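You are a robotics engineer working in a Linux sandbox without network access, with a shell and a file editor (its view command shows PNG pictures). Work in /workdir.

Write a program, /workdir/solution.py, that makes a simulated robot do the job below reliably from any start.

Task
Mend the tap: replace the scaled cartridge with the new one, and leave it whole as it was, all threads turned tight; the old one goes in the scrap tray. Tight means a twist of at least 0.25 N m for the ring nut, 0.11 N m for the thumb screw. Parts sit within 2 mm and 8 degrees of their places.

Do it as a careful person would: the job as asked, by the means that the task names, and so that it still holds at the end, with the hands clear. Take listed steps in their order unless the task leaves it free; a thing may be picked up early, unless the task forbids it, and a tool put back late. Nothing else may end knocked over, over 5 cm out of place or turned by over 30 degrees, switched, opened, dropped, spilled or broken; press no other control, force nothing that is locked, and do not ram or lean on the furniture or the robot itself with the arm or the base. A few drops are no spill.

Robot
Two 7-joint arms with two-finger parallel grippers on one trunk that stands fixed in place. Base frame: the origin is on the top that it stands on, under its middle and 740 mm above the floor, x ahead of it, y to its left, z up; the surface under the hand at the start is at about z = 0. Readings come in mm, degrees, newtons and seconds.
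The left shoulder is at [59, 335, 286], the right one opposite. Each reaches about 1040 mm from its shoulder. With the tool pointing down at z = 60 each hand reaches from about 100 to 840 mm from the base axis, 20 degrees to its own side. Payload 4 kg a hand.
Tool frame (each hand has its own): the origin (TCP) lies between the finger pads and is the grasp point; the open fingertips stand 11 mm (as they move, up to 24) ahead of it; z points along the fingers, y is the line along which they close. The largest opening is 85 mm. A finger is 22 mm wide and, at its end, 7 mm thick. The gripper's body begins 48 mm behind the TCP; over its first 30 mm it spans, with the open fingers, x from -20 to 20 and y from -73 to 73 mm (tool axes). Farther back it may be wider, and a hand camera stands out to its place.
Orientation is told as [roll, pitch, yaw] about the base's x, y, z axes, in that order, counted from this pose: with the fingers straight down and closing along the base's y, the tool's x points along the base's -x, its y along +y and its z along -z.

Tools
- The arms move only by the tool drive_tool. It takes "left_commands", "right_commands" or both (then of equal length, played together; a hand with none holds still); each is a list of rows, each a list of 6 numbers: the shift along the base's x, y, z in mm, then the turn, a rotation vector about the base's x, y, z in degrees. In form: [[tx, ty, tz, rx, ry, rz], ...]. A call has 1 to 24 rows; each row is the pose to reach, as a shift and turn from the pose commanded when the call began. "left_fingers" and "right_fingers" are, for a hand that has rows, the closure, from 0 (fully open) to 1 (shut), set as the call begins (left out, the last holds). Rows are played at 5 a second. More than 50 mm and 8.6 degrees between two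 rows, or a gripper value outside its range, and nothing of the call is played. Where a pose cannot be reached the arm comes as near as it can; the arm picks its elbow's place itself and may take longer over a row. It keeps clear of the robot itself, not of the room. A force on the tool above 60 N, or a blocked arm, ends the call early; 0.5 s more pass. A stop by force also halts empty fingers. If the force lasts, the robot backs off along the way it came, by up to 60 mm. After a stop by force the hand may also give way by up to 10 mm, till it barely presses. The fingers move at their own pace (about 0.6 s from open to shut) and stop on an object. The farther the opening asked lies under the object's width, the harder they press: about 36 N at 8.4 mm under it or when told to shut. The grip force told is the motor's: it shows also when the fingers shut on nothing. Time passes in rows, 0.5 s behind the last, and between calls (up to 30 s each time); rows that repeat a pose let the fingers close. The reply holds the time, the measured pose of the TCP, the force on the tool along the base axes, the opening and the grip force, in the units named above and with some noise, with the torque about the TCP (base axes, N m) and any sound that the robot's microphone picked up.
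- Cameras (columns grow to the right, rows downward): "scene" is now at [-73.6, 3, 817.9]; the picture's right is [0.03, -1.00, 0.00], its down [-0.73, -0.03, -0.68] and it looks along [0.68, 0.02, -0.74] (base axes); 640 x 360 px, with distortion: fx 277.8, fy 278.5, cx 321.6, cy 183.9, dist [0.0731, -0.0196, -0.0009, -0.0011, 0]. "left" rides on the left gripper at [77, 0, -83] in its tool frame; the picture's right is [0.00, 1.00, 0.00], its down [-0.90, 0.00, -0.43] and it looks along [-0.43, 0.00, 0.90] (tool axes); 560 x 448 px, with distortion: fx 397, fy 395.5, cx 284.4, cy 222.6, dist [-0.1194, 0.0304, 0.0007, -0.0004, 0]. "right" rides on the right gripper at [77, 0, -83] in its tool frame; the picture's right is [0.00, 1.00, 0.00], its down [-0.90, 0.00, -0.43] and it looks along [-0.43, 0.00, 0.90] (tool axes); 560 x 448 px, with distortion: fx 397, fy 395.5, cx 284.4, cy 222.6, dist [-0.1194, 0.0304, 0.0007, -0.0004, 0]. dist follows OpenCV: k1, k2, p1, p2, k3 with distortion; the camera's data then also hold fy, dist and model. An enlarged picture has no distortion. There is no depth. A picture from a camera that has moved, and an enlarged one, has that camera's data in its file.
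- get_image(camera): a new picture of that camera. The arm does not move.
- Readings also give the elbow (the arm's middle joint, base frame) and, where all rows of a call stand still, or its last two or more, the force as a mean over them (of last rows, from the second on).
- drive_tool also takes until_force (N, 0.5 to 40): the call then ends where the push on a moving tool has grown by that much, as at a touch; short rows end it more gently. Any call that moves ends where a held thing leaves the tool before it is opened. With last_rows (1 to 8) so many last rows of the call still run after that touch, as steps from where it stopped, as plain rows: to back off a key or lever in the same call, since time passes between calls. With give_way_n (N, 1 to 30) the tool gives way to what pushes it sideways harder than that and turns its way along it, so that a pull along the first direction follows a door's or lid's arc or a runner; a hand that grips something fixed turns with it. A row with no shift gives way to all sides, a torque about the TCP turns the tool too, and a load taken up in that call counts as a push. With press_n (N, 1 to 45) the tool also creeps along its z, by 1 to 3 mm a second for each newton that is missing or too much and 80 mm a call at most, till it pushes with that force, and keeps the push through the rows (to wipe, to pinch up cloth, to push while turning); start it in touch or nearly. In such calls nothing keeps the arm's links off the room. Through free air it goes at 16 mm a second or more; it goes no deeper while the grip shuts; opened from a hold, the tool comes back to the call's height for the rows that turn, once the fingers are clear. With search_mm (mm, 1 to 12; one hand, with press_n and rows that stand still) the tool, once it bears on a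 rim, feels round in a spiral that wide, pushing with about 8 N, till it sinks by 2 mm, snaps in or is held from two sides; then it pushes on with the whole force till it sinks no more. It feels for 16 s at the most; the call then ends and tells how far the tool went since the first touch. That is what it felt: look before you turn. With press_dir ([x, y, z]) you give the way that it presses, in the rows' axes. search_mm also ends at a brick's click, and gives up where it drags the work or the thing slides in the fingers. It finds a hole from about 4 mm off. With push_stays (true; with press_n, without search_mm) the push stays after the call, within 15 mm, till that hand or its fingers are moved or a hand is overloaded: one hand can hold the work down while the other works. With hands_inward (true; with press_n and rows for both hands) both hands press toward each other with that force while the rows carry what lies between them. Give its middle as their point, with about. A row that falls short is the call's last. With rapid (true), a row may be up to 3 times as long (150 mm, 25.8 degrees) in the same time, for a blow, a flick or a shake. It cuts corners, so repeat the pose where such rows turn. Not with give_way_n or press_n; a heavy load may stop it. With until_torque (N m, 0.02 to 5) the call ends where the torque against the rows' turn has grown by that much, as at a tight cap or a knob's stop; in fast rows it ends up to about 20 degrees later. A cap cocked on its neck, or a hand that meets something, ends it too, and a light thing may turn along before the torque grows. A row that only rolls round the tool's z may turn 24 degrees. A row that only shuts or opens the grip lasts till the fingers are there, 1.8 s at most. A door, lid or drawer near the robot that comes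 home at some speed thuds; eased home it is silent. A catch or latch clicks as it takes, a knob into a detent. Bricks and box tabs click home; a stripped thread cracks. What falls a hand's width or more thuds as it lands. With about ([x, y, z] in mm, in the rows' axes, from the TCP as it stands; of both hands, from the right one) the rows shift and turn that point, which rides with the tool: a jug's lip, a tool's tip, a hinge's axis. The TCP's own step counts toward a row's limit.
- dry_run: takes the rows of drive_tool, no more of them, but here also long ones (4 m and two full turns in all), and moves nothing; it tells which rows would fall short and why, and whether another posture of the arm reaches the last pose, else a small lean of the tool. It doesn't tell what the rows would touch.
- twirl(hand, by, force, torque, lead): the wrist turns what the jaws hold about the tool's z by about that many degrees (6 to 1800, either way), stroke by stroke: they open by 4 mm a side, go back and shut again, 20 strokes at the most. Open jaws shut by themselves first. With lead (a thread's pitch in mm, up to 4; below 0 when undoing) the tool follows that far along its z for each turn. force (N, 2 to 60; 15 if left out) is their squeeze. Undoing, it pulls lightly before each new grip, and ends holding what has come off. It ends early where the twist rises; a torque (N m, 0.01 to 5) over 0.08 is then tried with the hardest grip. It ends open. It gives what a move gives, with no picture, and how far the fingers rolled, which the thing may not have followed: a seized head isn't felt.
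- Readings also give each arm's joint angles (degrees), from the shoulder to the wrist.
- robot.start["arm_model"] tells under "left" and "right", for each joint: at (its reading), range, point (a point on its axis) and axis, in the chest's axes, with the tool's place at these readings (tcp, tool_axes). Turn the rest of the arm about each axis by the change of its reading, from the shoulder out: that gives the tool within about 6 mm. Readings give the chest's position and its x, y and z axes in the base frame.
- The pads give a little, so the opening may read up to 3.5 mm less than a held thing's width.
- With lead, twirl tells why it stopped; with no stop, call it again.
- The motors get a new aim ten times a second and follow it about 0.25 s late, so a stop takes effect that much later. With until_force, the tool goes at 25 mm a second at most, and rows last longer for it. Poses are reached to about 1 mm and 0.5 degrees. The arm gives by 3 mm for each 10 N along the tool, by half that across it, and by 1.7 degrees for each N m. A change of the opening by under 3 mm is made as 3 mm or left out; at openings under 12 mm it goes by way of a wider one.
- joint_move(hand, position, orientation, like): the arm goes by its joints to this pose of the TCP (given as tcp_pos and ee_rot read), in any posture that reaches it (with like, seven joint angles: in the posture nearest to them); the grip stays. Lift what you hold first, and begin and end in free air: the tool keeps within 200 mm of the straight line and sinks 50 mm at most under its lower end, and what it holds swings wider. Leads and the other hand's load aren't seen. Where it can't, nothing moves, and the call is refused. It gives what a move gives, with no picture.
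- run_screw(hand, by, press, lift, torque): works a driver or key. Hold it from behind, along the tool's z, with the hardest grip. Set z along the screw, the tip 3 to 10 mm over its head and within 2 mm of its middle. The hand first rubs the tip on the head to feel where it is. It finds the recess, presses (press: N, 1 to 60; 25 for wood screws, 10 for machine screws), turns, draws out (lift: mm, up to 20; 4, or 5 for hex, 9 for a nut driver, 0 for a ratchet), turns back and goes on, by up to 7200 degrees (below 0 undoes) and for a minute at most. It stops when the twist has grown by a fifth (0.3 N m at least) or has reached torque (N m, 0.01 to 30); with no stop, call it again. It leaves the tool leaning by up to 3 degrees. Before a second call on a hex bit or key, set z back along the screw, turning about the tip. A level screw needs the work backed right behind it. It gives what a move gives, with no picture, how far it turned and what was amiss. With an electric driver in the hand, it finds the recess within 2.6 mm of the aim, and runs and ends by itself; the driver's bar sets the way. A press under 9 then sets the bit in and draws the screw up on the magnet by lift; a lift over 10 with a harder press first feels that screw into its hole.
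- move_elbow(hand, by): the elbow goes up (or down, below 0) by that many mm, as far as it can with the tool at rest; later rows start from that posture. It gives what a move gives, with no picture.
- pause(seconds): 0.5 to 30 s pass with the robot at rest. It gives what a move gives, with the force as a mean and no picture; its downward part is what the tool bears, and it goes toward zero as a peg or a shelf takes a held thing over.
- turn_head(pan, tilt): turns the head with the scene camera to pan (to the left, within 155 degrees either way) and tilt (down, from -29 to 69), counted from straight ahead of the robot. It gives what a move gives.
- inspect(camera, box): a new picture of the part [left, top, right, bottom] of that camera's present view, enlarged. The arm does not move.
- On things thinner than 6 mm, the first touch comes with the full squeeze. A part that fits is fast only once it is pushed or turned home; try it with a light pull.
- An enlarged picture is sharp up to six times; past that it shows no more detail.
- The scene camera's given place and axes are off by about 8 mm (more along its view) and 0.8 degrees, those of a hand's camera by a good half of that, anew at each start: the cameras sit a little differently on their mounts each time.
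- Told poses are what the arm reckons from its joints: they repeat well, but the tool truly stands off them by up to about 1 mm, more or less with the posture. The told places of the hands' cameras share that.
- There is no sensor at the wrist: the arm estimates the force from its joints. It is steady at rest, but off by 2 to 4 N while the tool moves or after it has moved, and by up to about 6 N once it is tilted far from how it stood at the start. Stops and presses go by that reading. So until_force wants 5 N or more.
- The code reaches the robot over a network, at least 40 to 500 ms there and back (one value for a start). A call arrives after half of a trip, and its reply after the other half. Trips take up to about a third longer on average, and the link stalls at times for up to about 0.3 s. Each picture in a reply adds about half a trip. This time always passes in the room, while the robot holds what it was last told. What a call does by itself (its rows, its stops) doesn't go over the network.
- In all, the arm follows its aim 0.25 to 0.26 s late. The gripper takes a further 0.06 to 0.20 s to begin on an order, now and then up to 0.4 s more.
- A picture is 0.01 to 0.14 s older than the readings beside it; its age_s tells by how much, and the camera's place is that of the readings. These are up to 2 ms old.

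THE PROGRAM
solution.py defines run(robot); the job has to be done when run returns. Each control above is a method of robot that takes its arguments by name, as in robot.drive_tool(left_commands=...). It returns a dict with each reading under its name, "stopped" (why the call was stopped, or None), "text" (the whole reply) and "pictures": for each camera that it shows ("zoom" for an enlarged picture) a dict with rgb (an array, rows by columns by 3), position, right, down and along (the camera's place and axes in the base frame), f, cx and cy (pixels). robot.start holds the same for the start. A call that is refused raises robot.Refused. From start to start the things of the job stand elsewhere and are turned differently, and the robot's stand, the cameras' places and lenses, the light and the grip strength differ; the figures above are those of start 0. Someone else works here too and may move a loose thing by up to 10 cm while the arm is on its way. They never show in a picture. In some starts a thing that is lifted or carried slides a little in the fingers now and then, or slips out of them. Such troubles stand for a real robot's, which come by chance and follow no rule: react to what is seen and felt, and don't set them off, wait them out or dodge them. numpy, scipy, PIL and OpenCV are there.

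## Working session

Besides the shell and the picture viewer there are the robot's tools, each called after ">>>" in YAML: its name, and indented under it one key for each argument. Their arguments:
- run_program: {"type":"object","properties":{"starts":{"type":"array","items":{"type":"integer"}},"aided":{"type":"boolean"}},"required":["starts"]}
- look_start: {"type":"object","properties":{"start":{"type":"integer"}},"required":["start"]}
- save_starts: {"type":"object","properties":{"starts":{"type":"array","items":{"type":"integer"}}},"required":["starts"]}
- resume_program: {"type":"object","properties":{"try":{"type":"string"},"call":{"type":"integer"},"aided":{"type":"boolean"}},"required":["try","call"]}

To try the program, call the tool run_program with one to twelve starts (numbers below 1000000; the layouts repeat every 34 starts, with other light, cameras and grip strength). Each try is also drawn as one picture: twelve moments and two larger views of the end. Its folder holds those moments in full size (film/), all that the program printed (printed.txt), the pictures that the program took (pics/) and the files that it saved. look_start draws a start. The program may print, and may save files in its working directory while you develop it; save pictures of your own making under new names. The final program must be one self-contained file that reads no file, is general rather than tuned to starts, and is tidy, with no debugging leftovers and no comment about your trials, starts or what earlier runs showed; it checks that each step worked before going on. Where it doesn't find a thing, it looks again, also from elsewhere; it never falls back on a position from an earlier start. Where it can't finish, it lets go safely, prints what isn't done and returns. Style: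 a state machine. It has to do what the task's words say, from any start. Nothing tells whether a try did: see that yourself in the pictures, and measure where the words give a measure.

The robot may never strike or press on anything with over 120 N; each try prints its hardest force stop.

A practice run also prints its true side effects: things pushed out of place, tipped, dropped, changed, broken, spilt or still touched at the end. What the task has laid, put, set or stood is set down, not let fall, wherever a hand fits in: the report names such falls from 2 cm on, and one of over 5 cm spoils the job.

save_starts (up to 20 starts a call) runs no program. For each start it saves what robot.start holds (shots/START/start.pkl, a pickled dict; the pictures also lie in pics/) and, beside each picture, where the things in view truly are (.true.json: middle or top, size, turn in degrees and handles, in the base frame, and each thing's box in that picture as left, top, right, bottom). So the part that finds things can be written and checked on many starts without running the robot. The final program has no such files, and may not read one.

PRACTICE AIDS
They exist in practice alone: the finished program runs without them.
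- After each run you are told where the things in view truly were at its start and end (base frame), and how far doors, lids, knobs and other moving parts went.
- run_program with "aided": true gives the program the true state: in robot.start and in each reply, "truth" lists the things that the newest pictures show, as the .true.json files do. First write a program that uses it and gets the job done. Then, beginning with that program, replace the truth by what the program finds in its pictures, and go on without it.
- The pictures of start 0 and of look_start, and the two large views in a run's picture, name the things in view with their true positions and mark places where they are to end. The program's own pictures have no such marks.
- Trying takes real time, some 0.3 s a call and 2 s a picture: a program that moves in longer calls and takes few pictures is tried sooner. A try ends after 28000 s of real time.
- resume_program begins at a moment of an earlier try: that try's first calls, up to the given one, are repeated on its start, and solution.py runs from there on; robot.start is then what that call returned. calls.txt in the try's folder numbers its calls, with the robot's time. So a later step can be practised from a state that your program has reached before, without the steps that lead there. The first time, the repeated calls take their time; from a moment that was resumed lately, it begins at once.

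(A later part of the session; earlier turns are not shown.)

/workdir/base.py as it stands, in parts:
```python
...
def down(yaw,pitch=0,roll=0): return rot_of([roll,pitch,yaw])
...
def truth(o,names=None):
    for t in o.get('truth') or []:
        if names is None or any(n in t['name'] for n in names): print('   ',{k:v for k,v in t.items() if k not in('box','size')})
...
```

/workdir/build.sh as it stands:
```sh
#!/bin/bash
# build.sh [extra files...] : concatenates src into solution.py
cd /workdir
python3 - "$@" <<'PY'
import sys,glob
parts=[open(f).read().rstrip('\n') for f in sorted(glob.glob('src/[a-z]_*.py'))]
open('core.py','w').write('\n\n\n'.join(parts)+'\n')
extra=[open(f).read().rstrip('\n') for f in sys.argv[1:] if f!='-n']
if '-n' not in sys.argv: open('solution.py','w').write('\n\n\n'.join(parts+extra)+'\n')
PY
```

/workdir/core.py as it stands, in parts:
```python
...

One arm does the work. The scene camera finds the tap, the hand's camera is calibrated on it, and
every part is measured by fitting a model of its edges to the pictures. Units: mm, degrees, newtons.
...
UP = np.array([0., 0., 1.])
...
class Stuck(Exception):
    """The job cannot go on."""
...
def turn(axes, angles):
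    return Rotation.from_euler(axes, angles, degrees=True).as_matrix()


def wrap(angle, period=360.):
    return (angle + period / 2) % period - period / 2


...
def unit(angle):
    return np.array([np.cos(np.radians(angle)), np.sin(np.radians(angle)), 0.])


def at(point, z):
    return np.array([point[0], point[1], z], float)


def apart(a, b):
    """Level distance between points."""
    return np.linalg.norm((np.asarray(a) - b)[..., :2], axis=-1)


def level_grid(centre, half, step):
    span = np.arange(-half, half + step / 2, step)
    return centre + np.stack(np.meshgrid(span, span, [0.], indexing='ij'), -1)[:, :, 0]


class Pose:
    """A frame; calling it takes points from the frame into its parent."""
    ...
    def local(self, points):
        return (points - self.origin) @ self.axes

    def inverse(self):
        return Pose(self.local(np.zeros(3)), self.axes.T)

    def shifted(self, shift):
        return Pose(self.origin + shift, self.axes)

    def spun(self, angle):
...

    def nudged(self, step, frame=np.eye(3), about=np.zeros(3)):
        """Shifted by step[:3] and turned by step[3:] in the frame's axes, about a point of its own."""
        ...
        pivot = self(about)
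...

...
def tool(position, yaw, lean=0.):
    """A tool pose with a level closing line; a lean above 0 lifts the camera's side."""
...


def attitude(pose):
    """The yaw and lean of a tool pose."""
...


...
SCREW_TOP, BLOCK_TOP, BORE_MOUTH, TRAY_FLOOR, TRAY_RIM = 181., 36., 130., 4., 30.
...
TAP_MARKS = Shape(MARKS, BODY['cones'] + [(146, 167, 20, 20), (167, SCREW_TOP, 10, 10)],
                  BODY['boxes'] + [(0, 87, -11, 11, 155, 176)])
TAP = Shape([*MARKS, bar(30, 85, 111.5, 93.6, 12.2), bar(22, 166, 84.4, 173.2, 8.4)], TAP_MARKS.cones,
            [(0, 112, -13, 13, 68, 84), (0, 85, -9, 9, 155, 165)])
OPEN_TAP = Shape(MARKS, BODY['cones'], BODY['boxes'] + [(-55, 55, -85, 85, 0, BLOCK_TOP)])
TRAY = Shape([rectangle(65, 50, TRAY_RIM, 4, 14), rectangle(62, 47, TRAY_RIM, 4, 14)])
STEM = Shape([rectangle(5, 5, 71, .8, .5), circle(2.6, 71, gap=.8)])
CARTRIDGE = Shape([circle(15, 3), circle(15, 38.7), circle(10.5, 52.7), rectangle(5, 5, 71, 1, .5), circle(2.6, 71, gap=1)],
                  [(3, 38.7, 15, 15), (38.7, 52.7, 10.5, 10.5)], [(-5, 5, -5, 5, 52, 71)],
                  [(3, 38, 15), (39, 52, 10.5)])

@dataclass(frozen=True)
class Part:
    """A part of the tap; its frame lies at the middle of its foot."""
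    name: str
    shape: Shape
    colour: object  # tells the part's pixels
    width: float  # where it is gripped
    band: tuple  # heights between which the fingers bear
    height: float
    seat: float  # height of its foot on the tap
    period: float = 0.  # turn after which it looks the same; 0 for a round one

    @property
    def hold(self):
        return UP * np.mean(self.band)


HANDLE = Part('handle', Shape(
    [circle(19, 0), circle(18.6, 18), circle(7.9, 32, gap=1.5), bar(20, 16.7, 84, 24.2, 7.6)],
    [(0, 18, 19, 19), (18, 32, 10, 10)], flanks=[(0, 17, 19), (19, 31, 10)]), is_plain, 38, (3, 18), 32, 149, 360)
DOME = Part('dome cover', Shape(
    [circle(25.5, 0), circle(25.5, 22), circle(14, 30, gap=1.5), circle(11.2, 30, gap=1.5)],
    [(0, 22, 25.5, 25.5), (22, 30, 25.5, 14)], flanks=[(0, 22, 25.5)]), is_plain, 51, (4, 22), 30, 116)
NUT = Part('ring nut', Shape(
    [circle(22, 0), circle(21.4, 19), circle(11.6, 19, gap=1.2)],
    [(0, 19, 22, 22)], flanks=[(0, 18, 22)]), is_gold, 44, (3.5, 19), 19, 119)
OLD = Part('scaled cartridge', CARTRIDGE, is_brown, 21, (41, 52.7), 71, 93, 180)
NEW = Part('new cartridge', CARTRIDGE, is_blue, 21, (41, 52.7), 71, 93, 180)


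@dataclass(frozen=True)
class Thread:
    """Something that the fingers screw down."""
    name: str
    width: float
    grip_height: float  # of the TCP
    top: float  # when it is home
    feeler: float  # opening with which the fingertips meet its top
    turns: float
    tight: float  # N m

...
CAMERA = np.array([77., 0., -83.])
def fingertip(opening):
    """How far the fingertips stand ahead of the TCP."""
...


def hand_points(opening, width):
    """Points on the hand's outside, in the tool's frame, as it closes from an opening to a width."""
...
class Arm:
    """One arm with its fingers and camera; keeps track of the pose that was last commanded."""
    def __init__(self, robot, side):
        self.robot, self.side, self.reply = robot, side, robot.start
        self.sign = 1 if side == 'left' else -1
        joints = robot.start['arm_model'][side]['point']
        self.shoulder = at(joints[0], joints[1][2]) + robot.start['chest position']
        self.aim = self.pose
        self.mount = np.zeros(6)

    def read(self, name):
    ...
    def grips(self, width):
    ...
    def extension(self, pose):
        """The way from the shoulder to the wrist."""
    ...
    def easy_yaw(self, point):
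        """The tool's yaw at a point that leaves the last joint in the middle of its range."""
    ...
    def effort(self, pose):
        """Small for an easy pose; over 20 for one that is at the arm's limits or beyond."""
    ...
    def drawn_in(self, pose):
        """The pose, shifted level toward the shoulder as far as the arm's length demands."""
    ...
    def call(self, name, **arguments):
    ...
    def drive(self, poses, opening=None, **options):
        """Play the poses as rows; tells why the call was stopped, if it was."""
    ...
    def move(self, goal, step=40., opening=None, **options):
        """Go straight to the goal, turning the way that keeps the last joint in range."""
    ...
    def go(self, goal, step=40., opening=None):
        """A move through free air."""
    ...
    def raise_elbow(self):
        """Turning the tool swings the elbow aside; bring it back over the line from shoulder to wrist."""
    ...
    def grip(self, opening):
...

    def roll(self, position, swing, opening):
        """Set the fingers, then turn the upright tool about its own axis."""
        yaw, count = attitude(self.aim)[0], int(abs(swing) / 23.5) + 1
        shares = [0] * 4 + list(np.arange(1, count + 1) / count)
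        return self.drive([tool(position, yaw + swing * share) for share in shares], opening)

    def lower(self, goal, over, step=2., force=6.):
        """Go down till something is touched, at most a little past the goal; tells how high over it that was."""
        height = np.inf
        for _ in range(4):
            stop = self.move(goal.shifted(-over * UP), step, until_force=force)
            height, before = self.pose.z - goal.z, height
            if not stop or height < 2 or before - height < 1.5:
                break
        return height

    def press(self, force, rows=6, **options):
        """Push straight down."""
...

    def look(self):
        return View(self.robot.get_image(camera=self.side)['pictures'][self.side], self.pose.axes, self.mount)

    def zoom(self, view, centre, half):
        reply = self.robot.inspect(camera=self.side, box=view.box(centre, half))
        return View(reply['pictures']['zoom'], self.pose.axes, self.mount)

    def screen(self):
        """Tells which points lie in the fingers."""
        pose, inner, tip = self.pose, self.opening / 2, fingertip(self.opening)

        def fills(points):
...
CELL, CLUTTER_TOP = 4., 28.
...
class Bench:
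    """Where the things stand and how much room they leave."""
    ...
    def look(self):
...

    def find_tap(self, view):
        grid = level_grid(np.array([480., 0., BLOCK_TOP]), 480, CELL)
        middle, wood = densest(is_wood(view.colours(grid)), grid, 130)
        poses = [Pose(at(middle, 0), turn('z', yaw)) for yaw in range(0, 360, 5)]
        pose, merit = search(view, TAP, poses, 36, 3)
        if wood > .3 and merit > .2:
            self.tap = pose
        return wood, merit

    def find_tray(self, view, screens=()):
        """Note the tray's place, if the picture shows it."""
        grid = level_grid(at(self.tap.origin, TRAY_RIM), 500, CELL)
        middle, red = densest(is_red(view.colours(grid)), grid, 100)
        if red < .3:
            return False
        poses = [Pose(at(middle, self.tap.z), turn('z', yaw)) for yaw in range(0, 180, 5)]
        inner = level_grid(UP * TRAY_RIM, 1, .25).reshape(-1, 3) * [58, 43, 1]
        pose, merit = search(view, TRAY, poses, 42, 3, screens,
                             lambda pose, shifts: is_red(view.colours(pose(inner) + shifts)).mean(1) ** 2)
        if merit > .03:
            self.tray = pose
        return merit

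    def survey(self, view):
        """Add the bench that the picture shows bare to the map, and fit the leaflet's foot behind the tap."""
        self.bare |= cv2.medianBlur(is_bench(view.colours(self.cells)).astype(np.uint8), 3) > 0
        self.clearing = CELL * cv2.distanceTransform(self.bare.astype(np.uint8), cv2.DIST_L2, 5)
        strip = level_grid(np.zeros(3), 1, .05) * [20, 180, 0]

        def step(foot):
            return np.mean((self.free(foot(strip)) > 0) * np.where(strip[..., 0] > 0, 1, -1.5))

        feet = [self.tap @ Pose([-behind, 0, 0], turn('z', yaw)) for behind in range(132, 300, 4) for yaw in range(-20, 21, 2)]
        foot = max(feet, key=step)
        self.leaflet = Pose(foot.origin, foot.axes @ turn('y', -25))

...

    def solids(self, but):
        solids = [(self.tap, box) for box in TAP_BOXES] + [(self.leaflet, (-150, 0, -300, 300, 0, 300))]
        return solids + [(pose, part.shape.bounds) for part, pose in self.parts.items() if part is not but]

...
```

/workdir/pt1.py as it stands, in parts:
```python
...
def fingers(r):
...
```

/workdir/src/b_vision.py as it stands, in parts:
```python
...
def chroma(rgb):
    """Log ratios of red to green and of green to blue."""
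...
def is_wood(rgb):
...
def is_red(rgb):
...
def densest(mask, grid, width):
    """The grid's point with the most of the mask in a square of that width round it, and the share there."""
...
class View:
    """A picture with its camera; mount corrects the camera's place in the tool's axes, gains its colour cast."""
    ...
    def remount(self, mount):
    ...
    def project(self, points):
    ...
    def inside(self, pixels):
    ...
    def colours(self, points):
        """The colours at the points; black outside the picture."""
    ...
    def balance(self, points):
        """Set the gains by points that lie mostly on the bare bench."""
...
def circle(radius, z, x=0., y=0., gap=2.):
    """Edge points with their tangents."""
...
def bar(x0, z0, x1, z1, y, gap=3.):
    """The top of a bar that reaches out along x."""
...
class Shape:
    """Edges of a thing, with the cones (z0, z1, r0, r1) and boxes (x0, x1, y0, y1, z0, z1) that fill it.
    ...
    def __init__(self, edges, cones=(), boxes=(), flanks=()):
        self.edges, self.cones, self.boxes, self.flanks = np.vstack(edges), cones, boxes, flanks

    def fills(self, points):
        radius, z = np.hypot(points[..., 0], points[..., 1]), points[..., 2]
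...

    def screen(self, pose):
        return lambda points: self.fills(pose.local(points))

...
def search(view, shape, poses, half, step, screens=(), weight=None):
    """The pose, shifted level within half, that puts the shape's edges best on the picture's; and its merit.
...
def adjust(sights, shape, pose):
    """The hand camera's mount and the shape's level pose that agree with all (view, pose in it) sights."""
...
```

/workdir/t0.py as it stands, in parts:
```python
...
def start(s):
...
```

View /workdir/my/m.png

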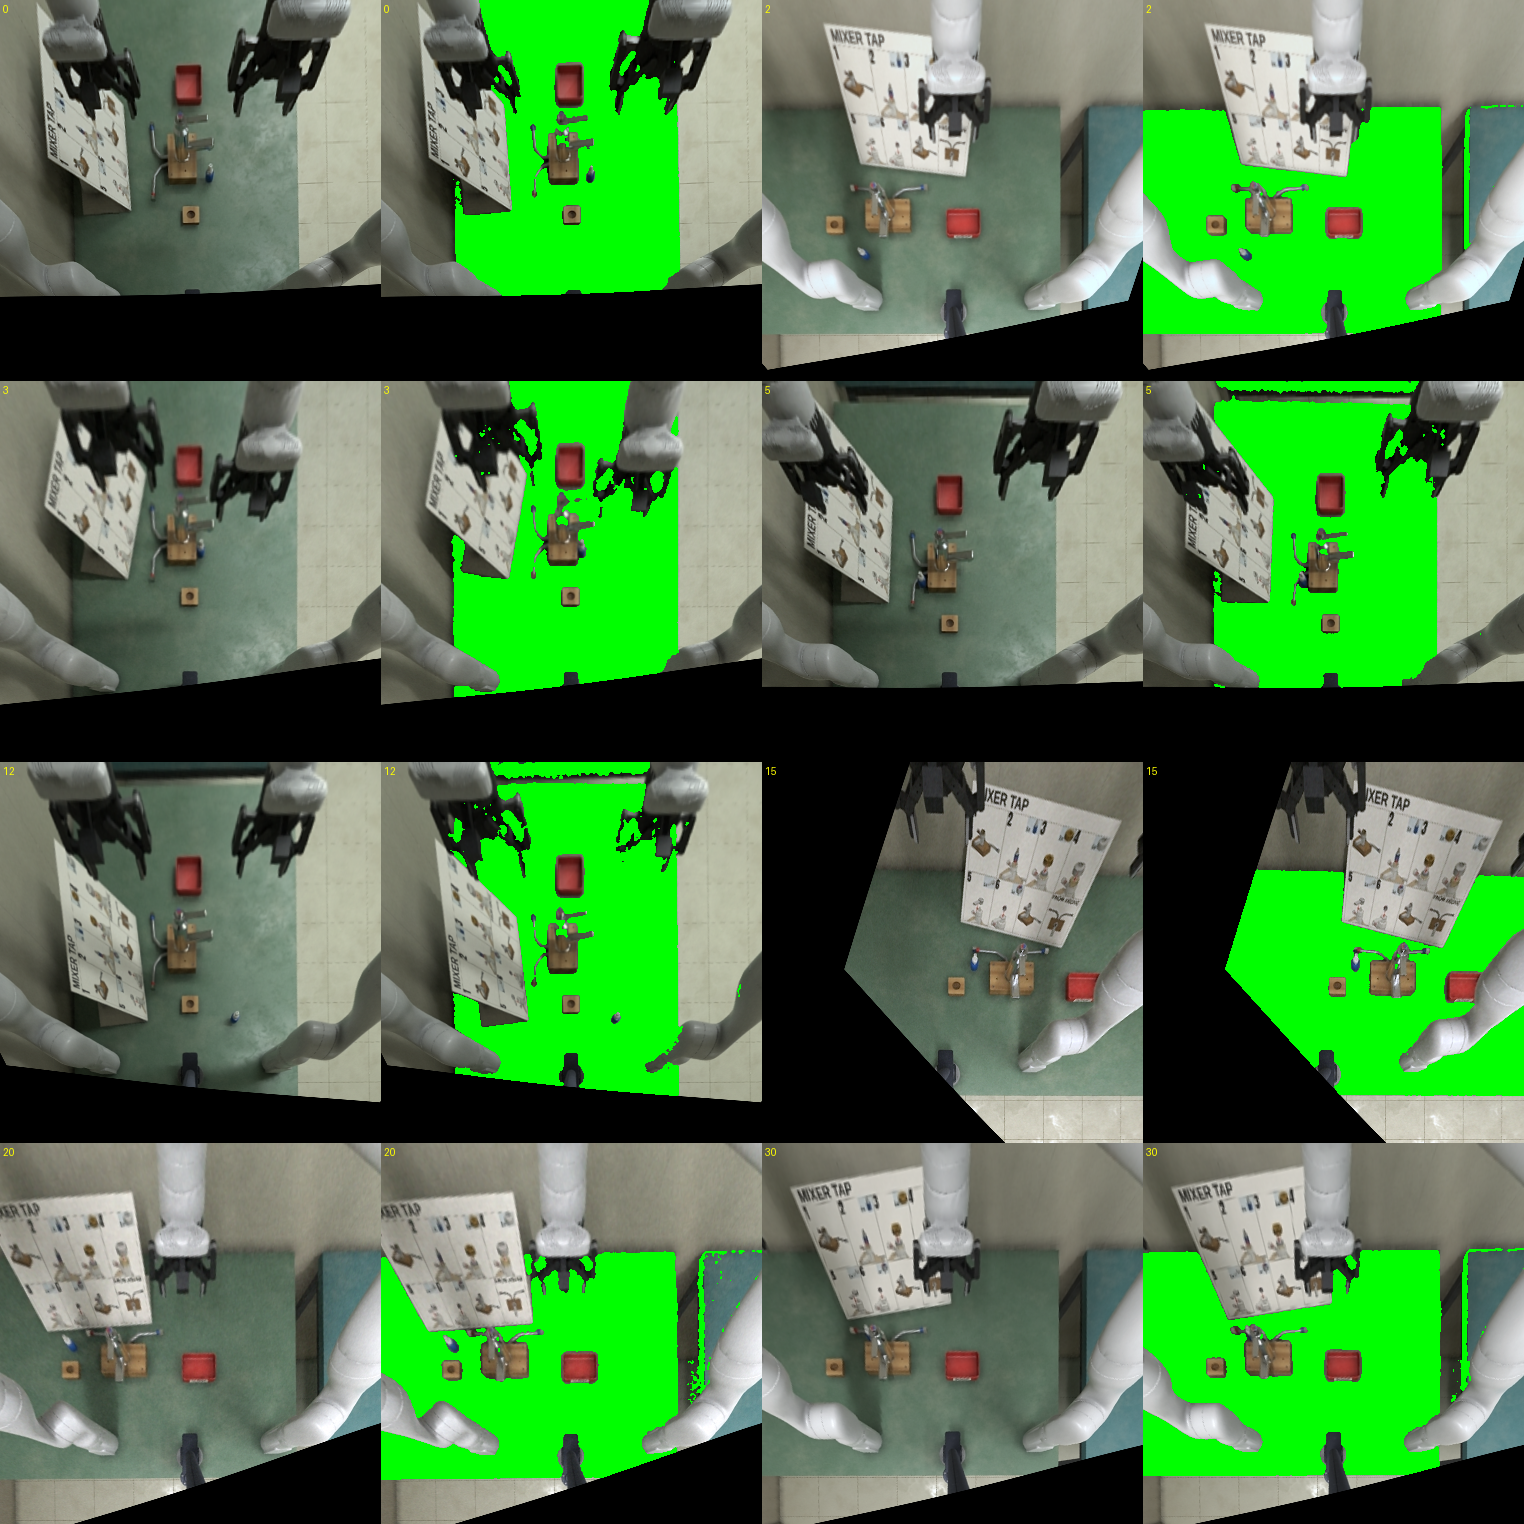

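```bash
cd /workdir && python3 - <<'EOF'
p='src/b_vision.py'; s=open(p).read()
s=s.replace('''        self.edges, self.cones, self.boxes, self.flanks = np.vstack(edges), cones, boxes, flanks
''','''        self.edges, self.cones, self.boxes, self.flanks = np.vstack(edges), cones, boxes, flanks
        self.bounds = np.stack([self.edges[:, :3].min(0), self.edges[:, :3].max(0)], 1).ravel()
''')
open(p,'w').write(s)

p='src/c_things.py'; s=open(p).read()
a=s.index('@dataclass(frozen=True)\nclass Part'); b=s.index('@dataclass(frozen=True)\nclass Thread')
s=s[:a]+'''@dataclass(frozen=True)
class Part:
    """A part of the tap; its frame lies at the middle of its foot."""
    name: str
    shape: Shape
    colour: object  # tells the part's pixels
    width: float  # where it is gripped
    grip_from: float  # the fingers bear from this height up
    height: float
    seat: float  # height of its foot on the tap
    entry: float  # how far over its seat it is clear of the tap
    rests: float  # how far over its seat a light push may leave it
    period: float = 360.  # turn after which it fits again
    marked: bool = False  # whether pictures show how it is turned
    feeler: float = 0.  # for a push fit: the opening with which the fingertips meet its top

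    @property
    def middle(self):
        return UP * self.height / 2

    @property
    def skin(self):
        """Points that show the part's colour."""
        _, top, _, radius = self.shape.cones[0]
        return circle(radius - 2.5, top, gap=8)[:, :3]

    def grasp(self, yaw, lean):
        """The tool's pose on the part, in the part's frame."""
        hand, slant = tool(np.zeros(3), yaw, lean), np.radians(abs(lean))
        contact = self.grip_from + 6 * np.cos(slant) + 11 * np.sin(slant)
        return hand.shifted(contact * UP - hand((fingertip(self.width) - 6) * UP))


HANDLE = Part('handle', Shape(
    [circle(19, 0), circle(18.6, 18), circle(7.9, 32, gap=1.5), bar(20, 16.7, 84, 24.2, 7.6)],
    [(0, 18, 19, 19), (18, 32, 10, 10)], flanks=[(0, 17, 19), (19, 31, 10)]),
    is_plain, width=38, grip_from=3, height=32, seat=149, entry=21, rests=1.8, marked=True)
DOME = Part('dome cover', Shape(
    [circle(25.5, 0), circle(25.5, 22), circle(14, 30, gap=1.5), circle(11.2, 30, gap=1.5)],
    [(0, 22, 25.5, 25.5), (22, 30, 25.5, 14)], flanks=[(0, 22, 25.5)]),
    is_plain, width=51, grip_from=4, height=30, seat=116, entry=52, rests=7, feeler=25)
NUT = Part('ring nut', Shape(
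    [circle(22, 0), circle(21.4, 19), circle(11.6, 19, gap=1.2)], [(0, 19, 22, 22)], flanks=[(0, 18, 22)]),
    is_gold, width=44, grip_from=3.5, height=19, seat=119, entry=50, rests=6.2, period=15)
OLD, NEW = (Part(name, CARTRIDGE, colour, width=21, grip_from=41, height=71, seat=93, entry=43, rests=32,
                 period=180, marked=True, feeler=4)
            for name, colour in (('scaled cartridge', is_brown), ('new cartridge', is_blue)))


@dataclass(frozen=True)
class Thread:
    """Something that the fingers screw down."""
    name: str
    width: float
    grip_height: float  # of the TCP
    top: float  # when it is home
    feeler: float  # opening with which the fingertips meet its top
    turns: float
    pitch: float
    tight: float  # N m


SCREW_THREAD = Thread('thumb screw', 20, 193.5, SCREW_TOP, feeler=6, turns=4, pitch=.7, tight=.15)
NUT_THREAD = Thread('ring nut', 44, 143.5, 138, feeler=28, turns=3, pitch=1.45, tight=.35)


def locate(view, part, guess, half, screens):
    """The part's likeliest upright pose within half of the guess."""
    def tinted(pose, shifts):
        return np.sqrt(part.colour(view.colours(pose(part.skin) + shifts)).mean(1))

    tile = min(half, 24)
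    poses = [guess.shifted(shift) for shift in level_grid(np.zeros(3), half - tile, 2 * tile).reshape(-1, 3)]
    poses = [pose for pose in poses if view.inside(view.project(pose(part.middle)))] or [guess]
    return search(view, part.shape, poses, tile, max(1., tile / 12), screens, tinted)


def orient(view, part, pose, screens):
    """The pose, turned so that the lever or the stem's square lies as in the picture."""
    shape, span, step = (STEM, 90, 3) if part.shape is CARTRIDGE else (part.shape, 360, 2)
    found, _ = search(view, shape, [pose.spun(yaw) for yaw in range(0, span, step)], 2, .5, screens)
    return found


def pin_marks(view, pose, screens):
    """How much paler the cartridge's shoulder is on its x axis, where the pins are marked, than on its y axis."""
    patch = level_grid(np.array([12.8, 0, 38.9]), .6, .6).reshape(-1, 3) * [1, 2, 1]
    pallor = []
    for yaw in (0, 90):
        points = np.vstack([pose.spun(yaw + back)(patch) for back in (0, 180)])
        seen = ~view.hidden(points, [CARTRIDGE.screen(pose), *screens])
        red, yellow = chroma(view.colours(points))
        pallor.append(np.mean((red + yellow)[seen]) if seen.sum() > 4 else np.nan)
    return pallor[0] - pallor[1]
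'''
open(p,'w').write(s)

p='src/d_arm.py'; s=open(p).read()
s=s.replace('''        self.aim = self.pose
        self.mount = np.zeros(6)
''','''        self.aim = self.first_pose = self.pose
        self.first_view = View(robot.start['pictures'][side])
        self.mount, self.gains = np.zeros(6), np.ones(3)
''')
a=s.index('    def roll('); b=s.index('    def lower(')
s=s[:a]+'''    def roll(self, position, swing, opening, sink=0.):
        """Set the fingers, then turn the upright tool about its own axis."""
        yaw, count = attitude(self.aim)[0], int(abs(swing) / 23.5) + 1
        sunk = [tool(position - sink * UP, yaw + swing * row / count) for row in range(count + 1)]
        return self.drive([tool(position, yaw)] * 4 + sunk, opening)

'''+s[b:]
a=s.index('    def look('); b=s.index('    def screen(')
s=s[:a]+'''    def look(self):
        picture = self.robot.get_image(camera=self.side)['pictures'][self.side]
        return View(picture, self.pose.axes, self.mount, self.gains)

    def zoom(self, centre, half):
        """An enlarged picture of so many mm round a point."""
        box = self.first_view.box(self.first_pose(self.pose.local(centre)), half)
        picture = self.robot.inspect(camera=self.side, box=box)['pictures']['zoom']
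        return View(picture, self.pose.axes, self.mount, self.gains)

'''+s[b:]
open(p,'w').write(s)

p='src/e_bench.py'; s=open(p).read()
a=s.index('    def find_tap'); b=s.index('    def survey')
s=s[:a]+'''    def find_tap(self, view):
        """Note the tap's place, if the picture shows it."""
        grid = level_grid(np.array([480., 0., BLOCK_TOP]), 480, CELL)
        middle, wood = densest(is_wood(view.colours(grid)), grid, 130)
        pose, merit = search(view, TAP, [Pose(at(middle, 0), turn('z', yaw)) for yaw in range(0, 360, 5)], 36, 3)
        if wood > .3 and merit > .17:
            self.tap = pose
        return self.tap is not None

    def correct(self, view, tap):
        """Take the tap's true pose, and turn the scene camera so that it sees the tap there."""
        seen, true = (pose(BLOCK_TOP * UP) - view.position for pose in (self.tap, tap))
        self.mount[3:] += np.degrees(np.cross(seen, true) / (seen @ true))
        self.tap = tap
        view.remount(self.mount)

    def find_tray(self, view, screens=()):
        """Note the tray's place, if the picture shows it."""
        grid = level_grid(at(self.tap.origin, TRAY_RIM), 500, CELL)
        middle, red = densest(is_red(view.colours(grid)), grid, 100)
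        if red < .3:
            return False
        inner = level_grid(UP * TRAY_RIM, 1, .25).reshape(-1, 3) * [58, 43, 1]
        poses = [Pose(at(middle, self.tap.z), turn('z', yaw)) for yaw in range(0, 180, 5)]
        pose, merit = search(view, TRAY, poses, 42, 3, screens,
                             lambda pose, shifts: is_red(view.colours(pose(inner) + shifts)).mean(1) ** 2)
        if merit > .1:
            self.tray = pose
        return merit > .1

'''+s[b:]
s=s.replace('''    def solids(self, but):''','''    def screens(self, but=None):
        """What may hide a part."""
        return [OPEN_TAP.screen(self.tap)] + [part.shape.screen(pose) for part, pose in self.parts.items() if part is not but]

    def solids(self, but):''')
open(p,'w').write(s)
EOF
cat > src/f_hand.py <<'EOF'
# ---------------------------------------------------------------- handling

TRANSIT, HOVER, MARGIN = 236., 46., 24.


class Handling:
    """The skills that the job is made of."""

    def __init__(self, robot):
        self.robot, self.bench = robot, Bench(robot)
        self.arm = None
        self.part = self.held = None  # what the fingers hold, and its pose in the tool's frame

    def over_tap(self, z):
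        return self.bench.tap(z * UP)

    def seats(self, part):
        first = 90 if part.shape is CARTRIDGE else 0
        return [(self.bench.tap @ Pose(part.seat * UP)).spun(first + yaw) for yaw in np.arange(0, 360, part.period)]

    def cost(self, pose, part):
        """How awkward or cramped it is to handle the part with the tool at this pose."""
        room = self.bench.room(pose(hand_points(part.width + MARGIN, part.width)), part).min()
        return self.arm.effort(pose) + max(0, 12 - room) ** 2 / 4

    def plan(self, part, pose, goals, leans=(0,), pull=False):
        """The grasp that suits the part where it stands and at the best of the goals."""
        def near_cost(grasp):
            hand = pose @ grasp
            return self.cost(hand, part) + pull * max(0, apart(self.arm.extension(hand), 0) - 520) / 5

        def cost(grasp):
            return near_cost(grasp) + min(self.arm.effort(goal @ grasp) for goal in goals)

        yaws = (0, 180) if part is HANDLE else range(0, 360, 10)
        grasps = sorted((part.grasp(yaw, lean) for yaw in yaws for lean in leans), key=near_cost)
        return min(grasps[:160], key=cost)

    def travel(self, goal, opening=None):
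        """Go to the goal by way of a height that clears everything."""
        arm = self.arm
        if arm.aim.z < TRANSIT - 4:
            arm.go(arm.drawn_in(Pose(at(arm.aim.origin, TRANSIT), arm.aim.axes)))
        arm.go(arm.drawn_in(Pose(at(goal.origin, max(TRANSIT, goal.z)), goal.axes)), opening=opening)
        if abs(arm.aim.z - goal.z) > 2:
            arm.go(goal)
        if self.part and not arm.grips(self.part.width):
            raise Dropped

    def viewpoint(self, point, but=None):
        """An easy pose from which the hand's camera sees the point."""
        def cost(pose, back):
            camera = pose(CAMERA)
            ray = np.linspace(at(point, 25), camera, 40)
            hidden = any(screen(ray).any() for screen in self.bench.screens(but))
            return self.arm.effort(pose) + 10 * hidden + abs(back - 35) / 30

        options = [(tool(at(point - back * unit(yaw), TRANSIT), yaw), back)
                   for yaw in range(0, 360, 15) for back in (-30, 35, 90, 150)]
        return self.arm.drawn_in(min(options, key=lambda option: cost(*option))[0])

    def sight(self, part, guess, half=10., turned=False):
        """The part's pose near the guess from an enlarged picture, or None."""
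        arm = self.arm
        view = arm.zoom(guess(part.middle), 90 if part is HANDLE and turned else 62 if part is HANDLE else 45)
        screens = [arm.screen(), *self.bench.screens(part)]
        pose, _ = locate(view, part, guess, half, screens)
        if turned and part.marked:
            pose = orient(view, part, pose, screens)
        pose, share = refine(view, part.shape, pose, [2, 2, 0, 0, 0, 3 * part.marked], screens)
        if turned and part is NEW and pin_marks(view, pose, screens) < 0:
            pose = pose.spun(90)
        return pose if share > .4 and part.colour(view.colours(pose(part.skin))).mean() > .2 else None

    def find(self, part):
        """Look for the part where it was last seen, and then farther round."""
        arm, bench = self.arm, self.bench
        last = bench.parts.get(part, bench.tap)
        places = [last] + [last.shifted(far * unit(way)) for far in (130, 300) for way in range(0, 360, 60)]
        for place in places:
            if apart(place.origin, arm.shoulder) > 800 or place.origin[0] < 0:
                continue
            self.travel(self.viewpoint(place.origin, part), 85)
            guess, merit = locate(arm.look(), part, Pose(at(place.origin, bench.tap.z), place.axes), 144,
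                                  [arm.screen(), *bench.screens(part)])
            if merit > .15 and apart(guess.origin, place.origin) > 40:
                self.travel(self.viewpoint(guess.origin, part))
            pose = merit > .15 and self.sight(part, guess, turned=True)
            if pose:
                bench.parts[part] = pose
                return pose
        raise Stuck(f'the {part.name} is nowhere to be seen')

    def close_on(self, part, pose):
        """Shut the fingers on the part at this pose; tells whether they hold it."""
        arm = self.arm
        held = arm.pose.inverse() @ pose
        arm.grip(0)
        if not arm.grips(part.width):
            arm.grip(min(85, part.width + MARGIN))
            return False
        self.part, self.held = part, held.shifted([0, -held(part.grip_from * UP)[1], 0])
        self.bench.parts.pop(part, None)
        return True

    def let_go(self):
        self.arm.drive([self.arm.pose] * 5, min(85, self.arm.opening + MARGIN))
        self.part = self.held = None

    def measure(self):
        """Fit the held part in the picture: it may have slid or pivoted between the fingers."""
        arm, part = self.arm, self.part
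        hand, screens, pivot = arm.pose, [arm.screen()], (part.grip_from + 6) * UP
        expected = hand @ self.held
        view = arm.zoom(expected(part.middle), 45)
        slack = [1.5, .3, 1.5, .3, 3, 2 * part.marked]
        pose, share = refine(view, part.shape, expected, slack, screens, hand.axes, pivot)
        slid = [expected.nudged(np.array([x, 0, z, 0, tilt, 0]), hand.axes, pivot)
                for x in (-6, 0, 6) for z in range(-8, 13, 2) for tilt in range(-16, 17, 4)]
        other, _ = search(view, part.shape, slid, 3, 1, screens)
        other, other_share = refine(view, part.shape, other, slack, screens, hand.axes, pivot)
        if other_share > share + .08:
            pose, share = other, other_share
        if share > .35:
            self.held = hand.inverse() @ pose
        return share

    def hand_for(self, goal):
        """The tool's pose that brings the held part to the goal."""
        hand = goal @ self.held.inverse()
        hand = tool(hand.origin, *attitude(hand))
        return hand.shifted(goal.origin - hand(self.held.origin))

    def bring(self, goal, height):
        """Carry the held part to so high over the goal, checking on the way how it sits in the fingers."""
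        hand = self.hand_for(goal)
        self.travel(self.arm.drawn_in(Pose(at(hand.origin, TRANSIT), hand.axes)))
        self.measure()
        hand = self.hand_for(goal)
        self.arm.go(self.arm.drawn_in(hand.shifted(height * UP)), 25)
        return hand

    def feel(self, top, opening, force=8.):
        """Press on the tap with the fingertips; tells how far over this height they bear."""
        arm = self.arm
        hand = tool(self.over_tap(top + fingertip(opening)), self.work_yaw())
        if apart(arm.aim.origin, hand.origin) > 3 or abs(attitude(arm.aim)[1]) > 3:
            self.travel(hand.shifted(12 * UP))
        else:
            arm.go(Pose(hand(-12 * UP), arm.aim.axes))
            hand = Pose(hand.origin, arm.aim.axes)
        arm.grip(opening)
        arm.lower(hand, 5, 1.5, 5)
        if force > 8:
            arm.press(force)
        arm.press(8, 4)
        height = arm.pose.z - hand.z
        arm.go(hand.shifted(12 * UP))
        return height

    def work_yaw(self):
        """The easier of the two yaws that keep the fingers off the lever."""
        easy = self.arm.easy_yaw(self.bench.tap.origin)
        return easy + wrap(self.bench.tap.yaw - easy, 180)
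EOF
cat > src/g_job.py <<'EOF'
# ---------------------------------------------------------------- the job

STROKE, TRIES = 138., 5
PLAN = [('survey',), ('calibrate',),
        ('unscrew', SCREW_THREAD), ('take_off', HANDLE), ('park', HANDLE),
        ('take_off', DOME), ('park', DOME),
        ('unscrew', NUT_THREAD), ('take_off', NUT), ('park', NUT),
        ('take_off', OLD), ('scrap', OLD),
        ('fetch', NEW), ('put_on', NEW), ('push_home', NEW),
        ('fetch', NUT), ('put_on', NUT), ('tighten', NUT_THREAD),
        ('fetch', DOME), ('put_on', DOME), ('push_home', DOME),
        ('fetch', HANDLE), ('put_on', HANDLE), ('tighten', SCREW_THREAD),
        ('check',), ('done',)]


def label(state):
    return ' the '.join([state[0].replace('_', ' '), *(thing.name for thing in state[1:])])


class Job(Handling):
    """The state machine. A state is a method's name with its thing; it returns the next state, if not the plan's."""

    def __init__(self, robot):
        super().__init__(robot)
        self.step = 0  # the place in the plan
        self.scene = self.stem = None

    def run(self):
        state, visits = PLAN[0], Counter()
        try:
            while state != ('done',):
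                visits[state] += 1
                if visits[state] > TRIES:
                    raise Stuck(f'{TRIES} attempts to {label(state)} failed')
                state = self.advance(state)
            print('The tap is mended.')
        except (Stuck, self.robot.Refused) as reason:
            print(f'Stopped: {reason}. Not done:', '; '.join(map(label, PLAN[self.step:-1])))
        self.withdraw()

    def advance(self, state):
        if state in PLAN:
            self.step = PLAN.index(state)
        try:
            return getattr(self, state[0])(*state[1:]) or PLAN[self.step + 1]
        except Dropped:
            return ('recover', self.part) if self.part else state

    def survey(self):
        """Find the tap, choose the arm that faces its front and move the other one aside."""
        bench = self.bench
        self.scene = bench.view(self.robot.start)
        for pan in (0, 35, -35, None):
            if bench.find_tap(self.scene):
                break
            if pan is None:
                raise Stuck('the tap is nowhere to be seen')
            self.robot.turn_head(pan=pan, tilt=55)
            self.scene = bench.look()
        sides = ('left', 'right') if bench.tap([150, 0, 0])[1] > 0 else ('right', 'left')
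        self.arm, idle = (Arm(self.robot, side) for side in sides)
        for arm in (idle, self.arm):
            if arm.aim.z < 330:
                arm.go(Pose(at(arm.aim.origin, 330), arm.aim.axes))
        aside = idle.sign * max(330, idle.sign * bench.tap.origin[1] + 300)
        idle.go(Pose([300, aside, 420], idle.aim.axes))

    def calibrate(self):
        """Measure the tap and the mount of the hand's camera from several sides, and map the bench."""
        arm, bench = self.arm, self.bench
        tap, yaw, sights, views = bench.tap, self.work_yaw(), [], []
        arm.go(tool(self.over_tap(330), yaw), opening=85)
        arm.raise_elbow()
        easy = arm.easy_yaw(tap.origin)
        for swing, aside, z in ((yaw - easy, 0, 280), (yaw - easy, 70, 245), (yaw - easy, -70, 245), (100, 0, 240), (0, 0, 240), (-100, 0, 240)):
            hand = tool(tap(z * UP) + aside * unit(easy + swing + 90), easy + swing)
            arm.go(arm.drawn_in(hand))
            view, screens = arm.look(), [arm.screen()]
            half, turns = (8, (0,)) if sights else (45, range(-10, 11, 2))
            seen, _ = search(view, TAP, [tap.spun(angle) for angle in turns], half, 2 if half > 8 else 1, screens)
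            seen, share = refine(view, TAP_MARKS, seen, [3, 3, 3, 1, 1, 2], screens)
            views.append(view)
            if share > .4:
                tap = Pose(at(seen.origin, 0), turn('z', seen.yaw))
                close = arm.zoom(seen(BLOCK_TOP * UP), 95)
                sights += [(view, seen), (close, refine(close, TAP_MARKS, seen, [1, 1, 1, .3, .3, .5], screens)[0])]
        if len(sights) < 8:
            return ('calibrate',)
        arm.mount, tap = adjust(sights, TAP_MARKS, tap)
        bench.correct(self.scene, tap)
        bench.survey(self.scene)
        level = self.feel(SCREW_TOP, SCREW_THREAD.feeler)
        if abs(level) > 4:
            return ('calibrate',)
        bench.tap, arm.mount[2] = tap.shifted(level * UP), arm.mount[2] - level
        views[0].balance(bench.cells[bench.clearing > 15][None])
        arm.gains = views[0].gains
        for view in views:
            view.remount(arm.mount)
            view.gains = arm.gains
            bench.survey(view)
        bench.find_tray(self.scene)
        sightings = [locate(view, NEW, bench.tap, 312, bench.screens()) for view in views]
        guess, merit = max(sightings, key=lambda sighting: sighting[1])
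        if merit > .15:
            bench.parts[NEW] = guess

    def strokes(self, thread, turns):
        """Turn the thread by hand, clockwise for turns below 0; the fingers stay shut after the last stroke."""
        arm, centre, way = self.arm, self.over_tap(thread.grip_height), np.sign(turns)
        first = arm.easy_yaw(centre) - way * STROKE / 2
        arm.grip(thread.width + 12)
        for _ in range(int(np.ceil(abs(turns) * 360 / STROKE))):
            arm.roll(at(centre, arm.aim.z), wrap(first - attitude(arm.aim)[0]), thread.width + 12)
            if abs(arm.aim.z - centre[2]) > 2:
                arm.lower(tool(centre, first), 0, 4, 10)
            arm.roll(centre, way * STROKE, 0, sink=way < 0)
            if not arm.grips(thread.width):
                raise Stuck(f'the {thread.name} is not between the fingers')

    def unscrew(self, thread):
        """Turn the thread till a light pull lifts it, and leave it resting there."""
        arm, centre = self.arm, self.over_tap(thread.grip_height)
        if apart(arm.aim.origin, centre) > 3:
            self.travel(tool(centre + 30 * UP, self.work_yaw()), thread.width + 12)
        for turns in (thread.turns + .15, .7, .7, 1.5):
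            self.strokes(thread, turns)
            rest = arm.aim
            stop = arm.move(rest.shifted(6 * UP), 1.5, until_force=8)
            arm.lower(rest, 2, 1, 5)
            if not stop:
                arm.grip(thread.width + MARGIN)
                return
        raise Stuck(f'the {thread.name} does not come free')

    def take_off(self, part):
        arm, bench = self.arm, self.bench
        seat = self.seats(part)[0]
        if part is OLD and bench.tray:
            goals = [bench.tray.shifted(TRAY_FLOOR * UP).spun(yaw) for yaw in range(0, 360, 15)]
        else:
            goals = [seat]
        hand = seat @ self.plan(part, seat, goals, range(-15, 41, 5) if part.feeler else (0,), pull=part.feeler > 0)
        opening = part.width + MARGIN
        if apart(arm.aim.origin, seat.origin) < 3 and arm.opening > 30:
            arm.go(Pose(at(arm.aim.origin, 215), arm.aim.axes))
            arm.go(Pose(at(hand.origin, 215), hand.axes), opening=opening)
        else:
            self.travel(hand.shifted(HOVER * UP), opening)
        if arm.lower(hand, 0, 5, 10) > 2 or not self.close_on(part, seat):
            return ('take_off', part)
        while arm.pose.z < hand.z + (part.rests + 8):
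            before = arm.pose.z
            stop = arm.move(Pose(at(hand.origin, before + 12), hand.axes), 1.5, until_force=40 if part.feeler else 12)
            if arm.pose.z < before + 1.5 or stop and not part.feeler:
                arm.go(Pose(at(hand.origin, arm.pose.z), hand.axes))
                self.let_go()
                return {HANDLE: ('unscrew', SCREW_THREAD), NUT: ('unscrew', NUT_THREAD)}.get(part, ('take_off', part))
        arm.go(hand.shifted((part.entry + 6) * UP), 8)

    def parking(self, part):
        """A pose on the bare bench near the tap that leaves room for the fingers."""
        bench = self.bench
        spots = level_grid(bench.tap.origin, 360, 15).reshape(-1, 3)
        reach = apart(spots, self.arm.shoulder)
        spots = spots[(reach > 290) & (reach < 640) & (bench.room(spots + 5 * UP) > part.width / 2 + 58)]
        options = [Pose(spot, turn('z', bench.tap.yaw + yaw))
                   for spot in spots[np.argsort(apart(spots, bench.tap.origin))[:40]] for yaw in range(0, 360, 30)]
        if not options:
            raise Stuck('there is no free place on the bench')
        carried = self.arm.pose @ self.held

        def cost(pose):
            room = bench.room(pose(part.shape.edges[::4, :3])).min()
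            return (self.cost(self.hand_for(pose), part) + max(0, 55 - room) / 2 +
                    apart(pose.origin, bench.tap.origin) / 40 + abs(wrap(pose.yaw - carried.yaw)) / 60)
        return min(options, key=cost)

    def park(self, part):
        """Stand the part on the bench."""
        place = self.parking(part)
        hand = self.bring(place, 16)
        if self.arm.lower(hand, 12) > 7:
            self.bench.parts[None] = place
            return ('park', part)
        self.let_go()
        self.bench.parts[part] = place
        self.arm.go(hand.shifted(HOVER * UP))
        pose = self.sight(part, place)
        if not pose:
            return ('recover', part)
        self.bench.parts[part] = pose

    def scrap(self, part):
        """Set the old cartridge down in the tray."""
        arm, bench = self.arm, self.bench
        if not bench.find_tray(bench.look()) and not bench.tray:
            raise Stuck('the scrap tray is nowhere to be seen')

        def best_place():
            places = [bench.tray @ Pose([x, y, TRAY_FLOOR], turn('z', yaw))
                      for x in (-20, 0, 20) for y in (-10, 0, 10) for yaw in range(0, 360, 10)]
            return min(places, key=lambda place: arm.effort(self.hand_for(place)) + apart(place.origin, bench.tray.origin) / 10)

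        hand = self.hand_for(best_place())
        self.travel(arm.drawn_in(Pose(at(hand.origin, TRANSIT), hand.axes)))
        bench.find_tray(arm.look(), [arm.screen(), part.shape.screen(arm.pose @ self.held)])
        place = best_place()
        hand = self.bring(place, TRAY_RIM + 8)
        if arm.lower(hand, 12) > 10:
            return ('scrap', part)
        self.let_go()
        arm.go(arm.drawn_in(hand.shifted(70 * UP - 30 * hand.axes[:, 2])))
        if not self.sight(part, place):
            print('not seen in tray')

    def fetch(self, part):
        arm = self.arm
        pose = self.find(part)
        grasp = self.plan(part, pose, self.seats(part), (0,) if part is HANDLE else range(-30, 31, 5))
        self.travel((pose @ grasp).shifted(HOVER * UP), part.width + MARGIN)
        pose = self.sight(part, pose)
        if not pose:
            return ('fetch', part)
        hand = pose @ grasp
        arm.go(hand.shifted((part.height - part.grip_from + 6) * UP))
        if arm.lower(hand, 0, 4, 7) > 2:
            return ('fetch', part)
        last = self.sight(part, pose, 4)
        if not last or apart(last.origin, pose.origin) > 3 or not self.close_on(part, last):
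            return ('fetch', part)
        arm.go(hand.shifted(HOVER * UP), 10)

    def put_on(self, part):
        """Lower the part onto its seat; where it bears on a rim, feel for the way in."""
        arm = self.arm
        seats = [self.stem] if part is HANDLE and self.stem else self.seats(part)
        hand = self.bring(min(seats, key=lambda seat: self.cost(self.hand_for(seat), part)), part.entry)
        if arm.lower(hand, 3) > part.rests:
            arm.press(8, search_mm=3)
        if arm.pose.z - hand.z > part.rests:
            arm.go(Pose(at(arm.aim.origin, hand.z + part.entry), hand.axes), 5)
            return ('put_on', part)
        if part is NEW:
            for force in (25, 40):
                arm.press(force, 8)
        self.let_go()

    def push_home(self, part):
        for force in (22, 34, 45):
            if self.feel(part.seat + part.height, part.feeler, force) < .9:
                break
        else:
            raise Stuck(f'the {part.name} does not go home')
        if part is DOME:
            self.find_stem()

    def find_stem(self):
        """The handle's seat follows the stem, which has a little play."""
        arm, seat = self.arm, self.seats(HANDLE)[0]
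        foot = seat.shifted((NEW.seat - HANDLE.seat) * UP)
        arm.go(tool(self.over_tap(215), self.work_yaw()), opening=60)
        view = arm.zoom(foot(NEW.height * UP), 20)
        pose, _ = search(view, STEM, [foot.spun(yaw) for yaw in range(-8, 9, 2)], 2, .25)
        pose, share = refine(view, STEM, pose, [1, 1, 0, 0, 0, 3])
        if share > .5:
            self.stem = Pose(at(pose.origin, seat.z), pose.axes)

    def tighten(self, thread):
        arm = self.arm
        loose = self.feel(thread.top, thread.feeler)
        self.strokes(thread, -np.clip(loose / thread.pitch, 0, thread.turns) - 1)
        centre = self.over_tap(thread.grip_height)
        arm.roll(centre, STROKE * .8, thread.width + 12)
        reply = arm.call('twirl', by=120, force=36, lead=0, torque=thread.tight)
        tight = 'rose to the torque' in (reply['stopped'] or '')
        arm.grip(thread.width + 12)
        if abs(self.feel(thread.top, thread.feeler)) > .9 or not tight:
            return ('tighten', thread)

    def check(self):
        arm, seat = self.arm, self.seats(HANDLE)[0]
        arm.go(tool(self.over_tap(TRANSIT), self.work_yaw()), opening=85)
        pose = self.sight(HANDLE, seat, 3, turned=True)
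        if not pose:
            raise Stuck('the handle is not seen on the tap')

    def recover(self, part):
        self.part = self.held = None
        raise Stuck(f'the {part.name} was dropped')

    def withdraw(self):
        arm = self.arm
        if arm:
            arm.go(Pose(at(arm.aim.origin, max(arm.aim.z, 280)), arm.aim.axes))


def run(robot):
    Job(robot).run()
EOF
cat > dbg.py <<'EOF'
# ---- development logging
import pickle as _pk, time as _tm
class _D: n=0; state=''; job=None; truth={}
def _r(v,k=1): return np.round(np.array(v,float),k).tolist()
def _p(p): return f'{_r(p.origin)} y{p.yaw:.1f} t{p.tilt:.1f}' if p else None
_NAMES={'handle':'mixer handle'}
def _tr(name):
    t=_D.truth.get(_NAMES.get(name,name))
    if not t: return None
    c=np.array(t['centre'],float)
    if name=='handle': c=c-33.5*unit(t['yaw']-90)
    return f"{_r(c)} y{t['yaw']} t{t['tilt']}"
class _Spy:
    def __init__(s,robot): s._r=robot
    def __getattr__(s,k):
        a=getattr(s._r,k)
        if k in('start','Refused') or not callable(a): return a
        def f(**kw):
            o=a(**kw); j=_D.job; arm=j.arm
            if o.get('pictures'):
                _D.truth={t['name']:t for t in o.get('truth',[])}; _D.n+=1
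                if arm and DUMP:
                    pic=list(o['pictures'].values())[0]; pp=lambda p:p and (p.origin,p.axes)
                    _pk.dump(dict(pic=pic,cam=kw.get('camera'),kind=k,truth=_D.truth,hand=pp(arm.pose),width=arm.opening,mount=arm.mount.copy(),gains=arm.gains,tap=pp(j.bench.tap),state=_D.state,held=pp(j.held),part=j.part and j.part.name,parts={p.name:pp(q) for p,q in j.bench.parts.items() if p}),open(f'd{_D.n:03d}.pkl','wb'))
            t=o.get('text',''); st=o.get('stopped') or ''
            if arm and f'{arm.side}_tcp_pos' in o and (st or 'heard' in t or 'out of reach' in t or 'press_n' in kw or VERBOSE):
                g=lambda n:o[f'{arm.side}_{n}']
                print(f"      [{o['clock']:.0f}] {k[:5]} {kw.get('press_n','')} p{g('tcp_pos')} r{g('ee_rot')} F{g('wrist_force')} w{g('grip_width')}",st.replace('the force on the tool ','')[:60],('heard'+t.split('heard')[1][:14]) if 'heard' in t else '','OUT OF REACH' if 'out of reach' in t else '')
            return o
        return f
def _wrap(cls,name,after):
    old=getattr(cls,name)
    def new(s,*a,**k):
        o=old(s,*a,**k); after(s,o,*a,**k); return o
    setattr(cls,name,new)
_adv=Job.advance
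def _advance(s,state):
    _D.state=label(state); a=s.arm
    print(f"== {_D.state}", f"t{a.reply['clock']:.0f} j{_r(a.read('joint angles'),0)}" if a else '')
    return _adv(s,state)
Job.advance=_advance
_last={}
_ref=refine
def refine(*a,**k):
    o=_ref(*a,**k); _last.setdefault('s',[]).append(round(float(o[1]),2)); return o
_pm=pin_marks
def pin_marks(*a):
    o=_pm(*a); print('    marks',round(float(o),2)); return o
_lo=locate
def locate(view,part,guess,half,screens):
    o=_lo(view,part,guess,half,screens)
    if half>30: print('    locate',part.name,_p(o[0]),round(o[1],2))
    return o
def _sh(): return _last.pop('s',None)
_wrap(Handling,'sight',lambda s,o,part,*a,**k:print('    sight',_p(o),_sh(),'true',_tr(part.name)))
_wrap(Handling,'measure',lambda s,o:print('    held',_r(s.held.origin,2),_r(Rotation.from_matrix(s.held.axes).as_euler('zyx',degrees=True)),'=>',_p(s.arm.pose@s.held),_sh(),'true',_tr(s.part.name)))
_wrap(Handling,'close_on',lambda s,o,*a:print('    close',o,s.arm.opening,s.arm.read('grasp_force'),_r(attitude(s.arm.pose)),o and (_r(s.held.origin,2),_r(Rotation.from_matrix(s.held.axes).as_euler('zyx',degrees=True)))))
_wrap(Handling,'feel',lambda s,o,*a:print('    feel',a,round(o,2)))
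_wrap(Job,'calibrate',lambda s,o:print('    cal',_p(s.bench.tap),_r(s.arm.mount,2),_sh(),'gains',_r(s.arm.gains,2),'tray',_p(s.bench.tray),'new',_p(s.bench.parts.get(NEW))))
_wrap(Job,'find_stem',lambda s,o:print('    stem',_p(s.stem),_sh(),'true',_tr('new cartridge')))
_wrap(Bench,'find_tray',lambda s,o,*a:print('    tray',o,_p(s.tray),'true',_D.truth.get('scrap',{}).get('top')))
VERBOSE=False; DUMP=True
def run(robot):
    _D.job=j=Job(_Spy(robot)); j.run()
    if 'truth' in robot.start:
        j.arm.call('pause',seconds=1); j.arm.look(); t=dict(_D.truth); j.bench.look(); _D.truth={**t,**_D.truth}
        print('END',{k:_tr(k) for k,v in _D.truth.items() if 'centre' in v and 'yaw' in v and 'tilt' in v})
EOF
./build.sh dbg.py && python3 -c "import solution" && python3 -m pyflakes core.py 2>/dev/null | head
```

```text
(no output)
```

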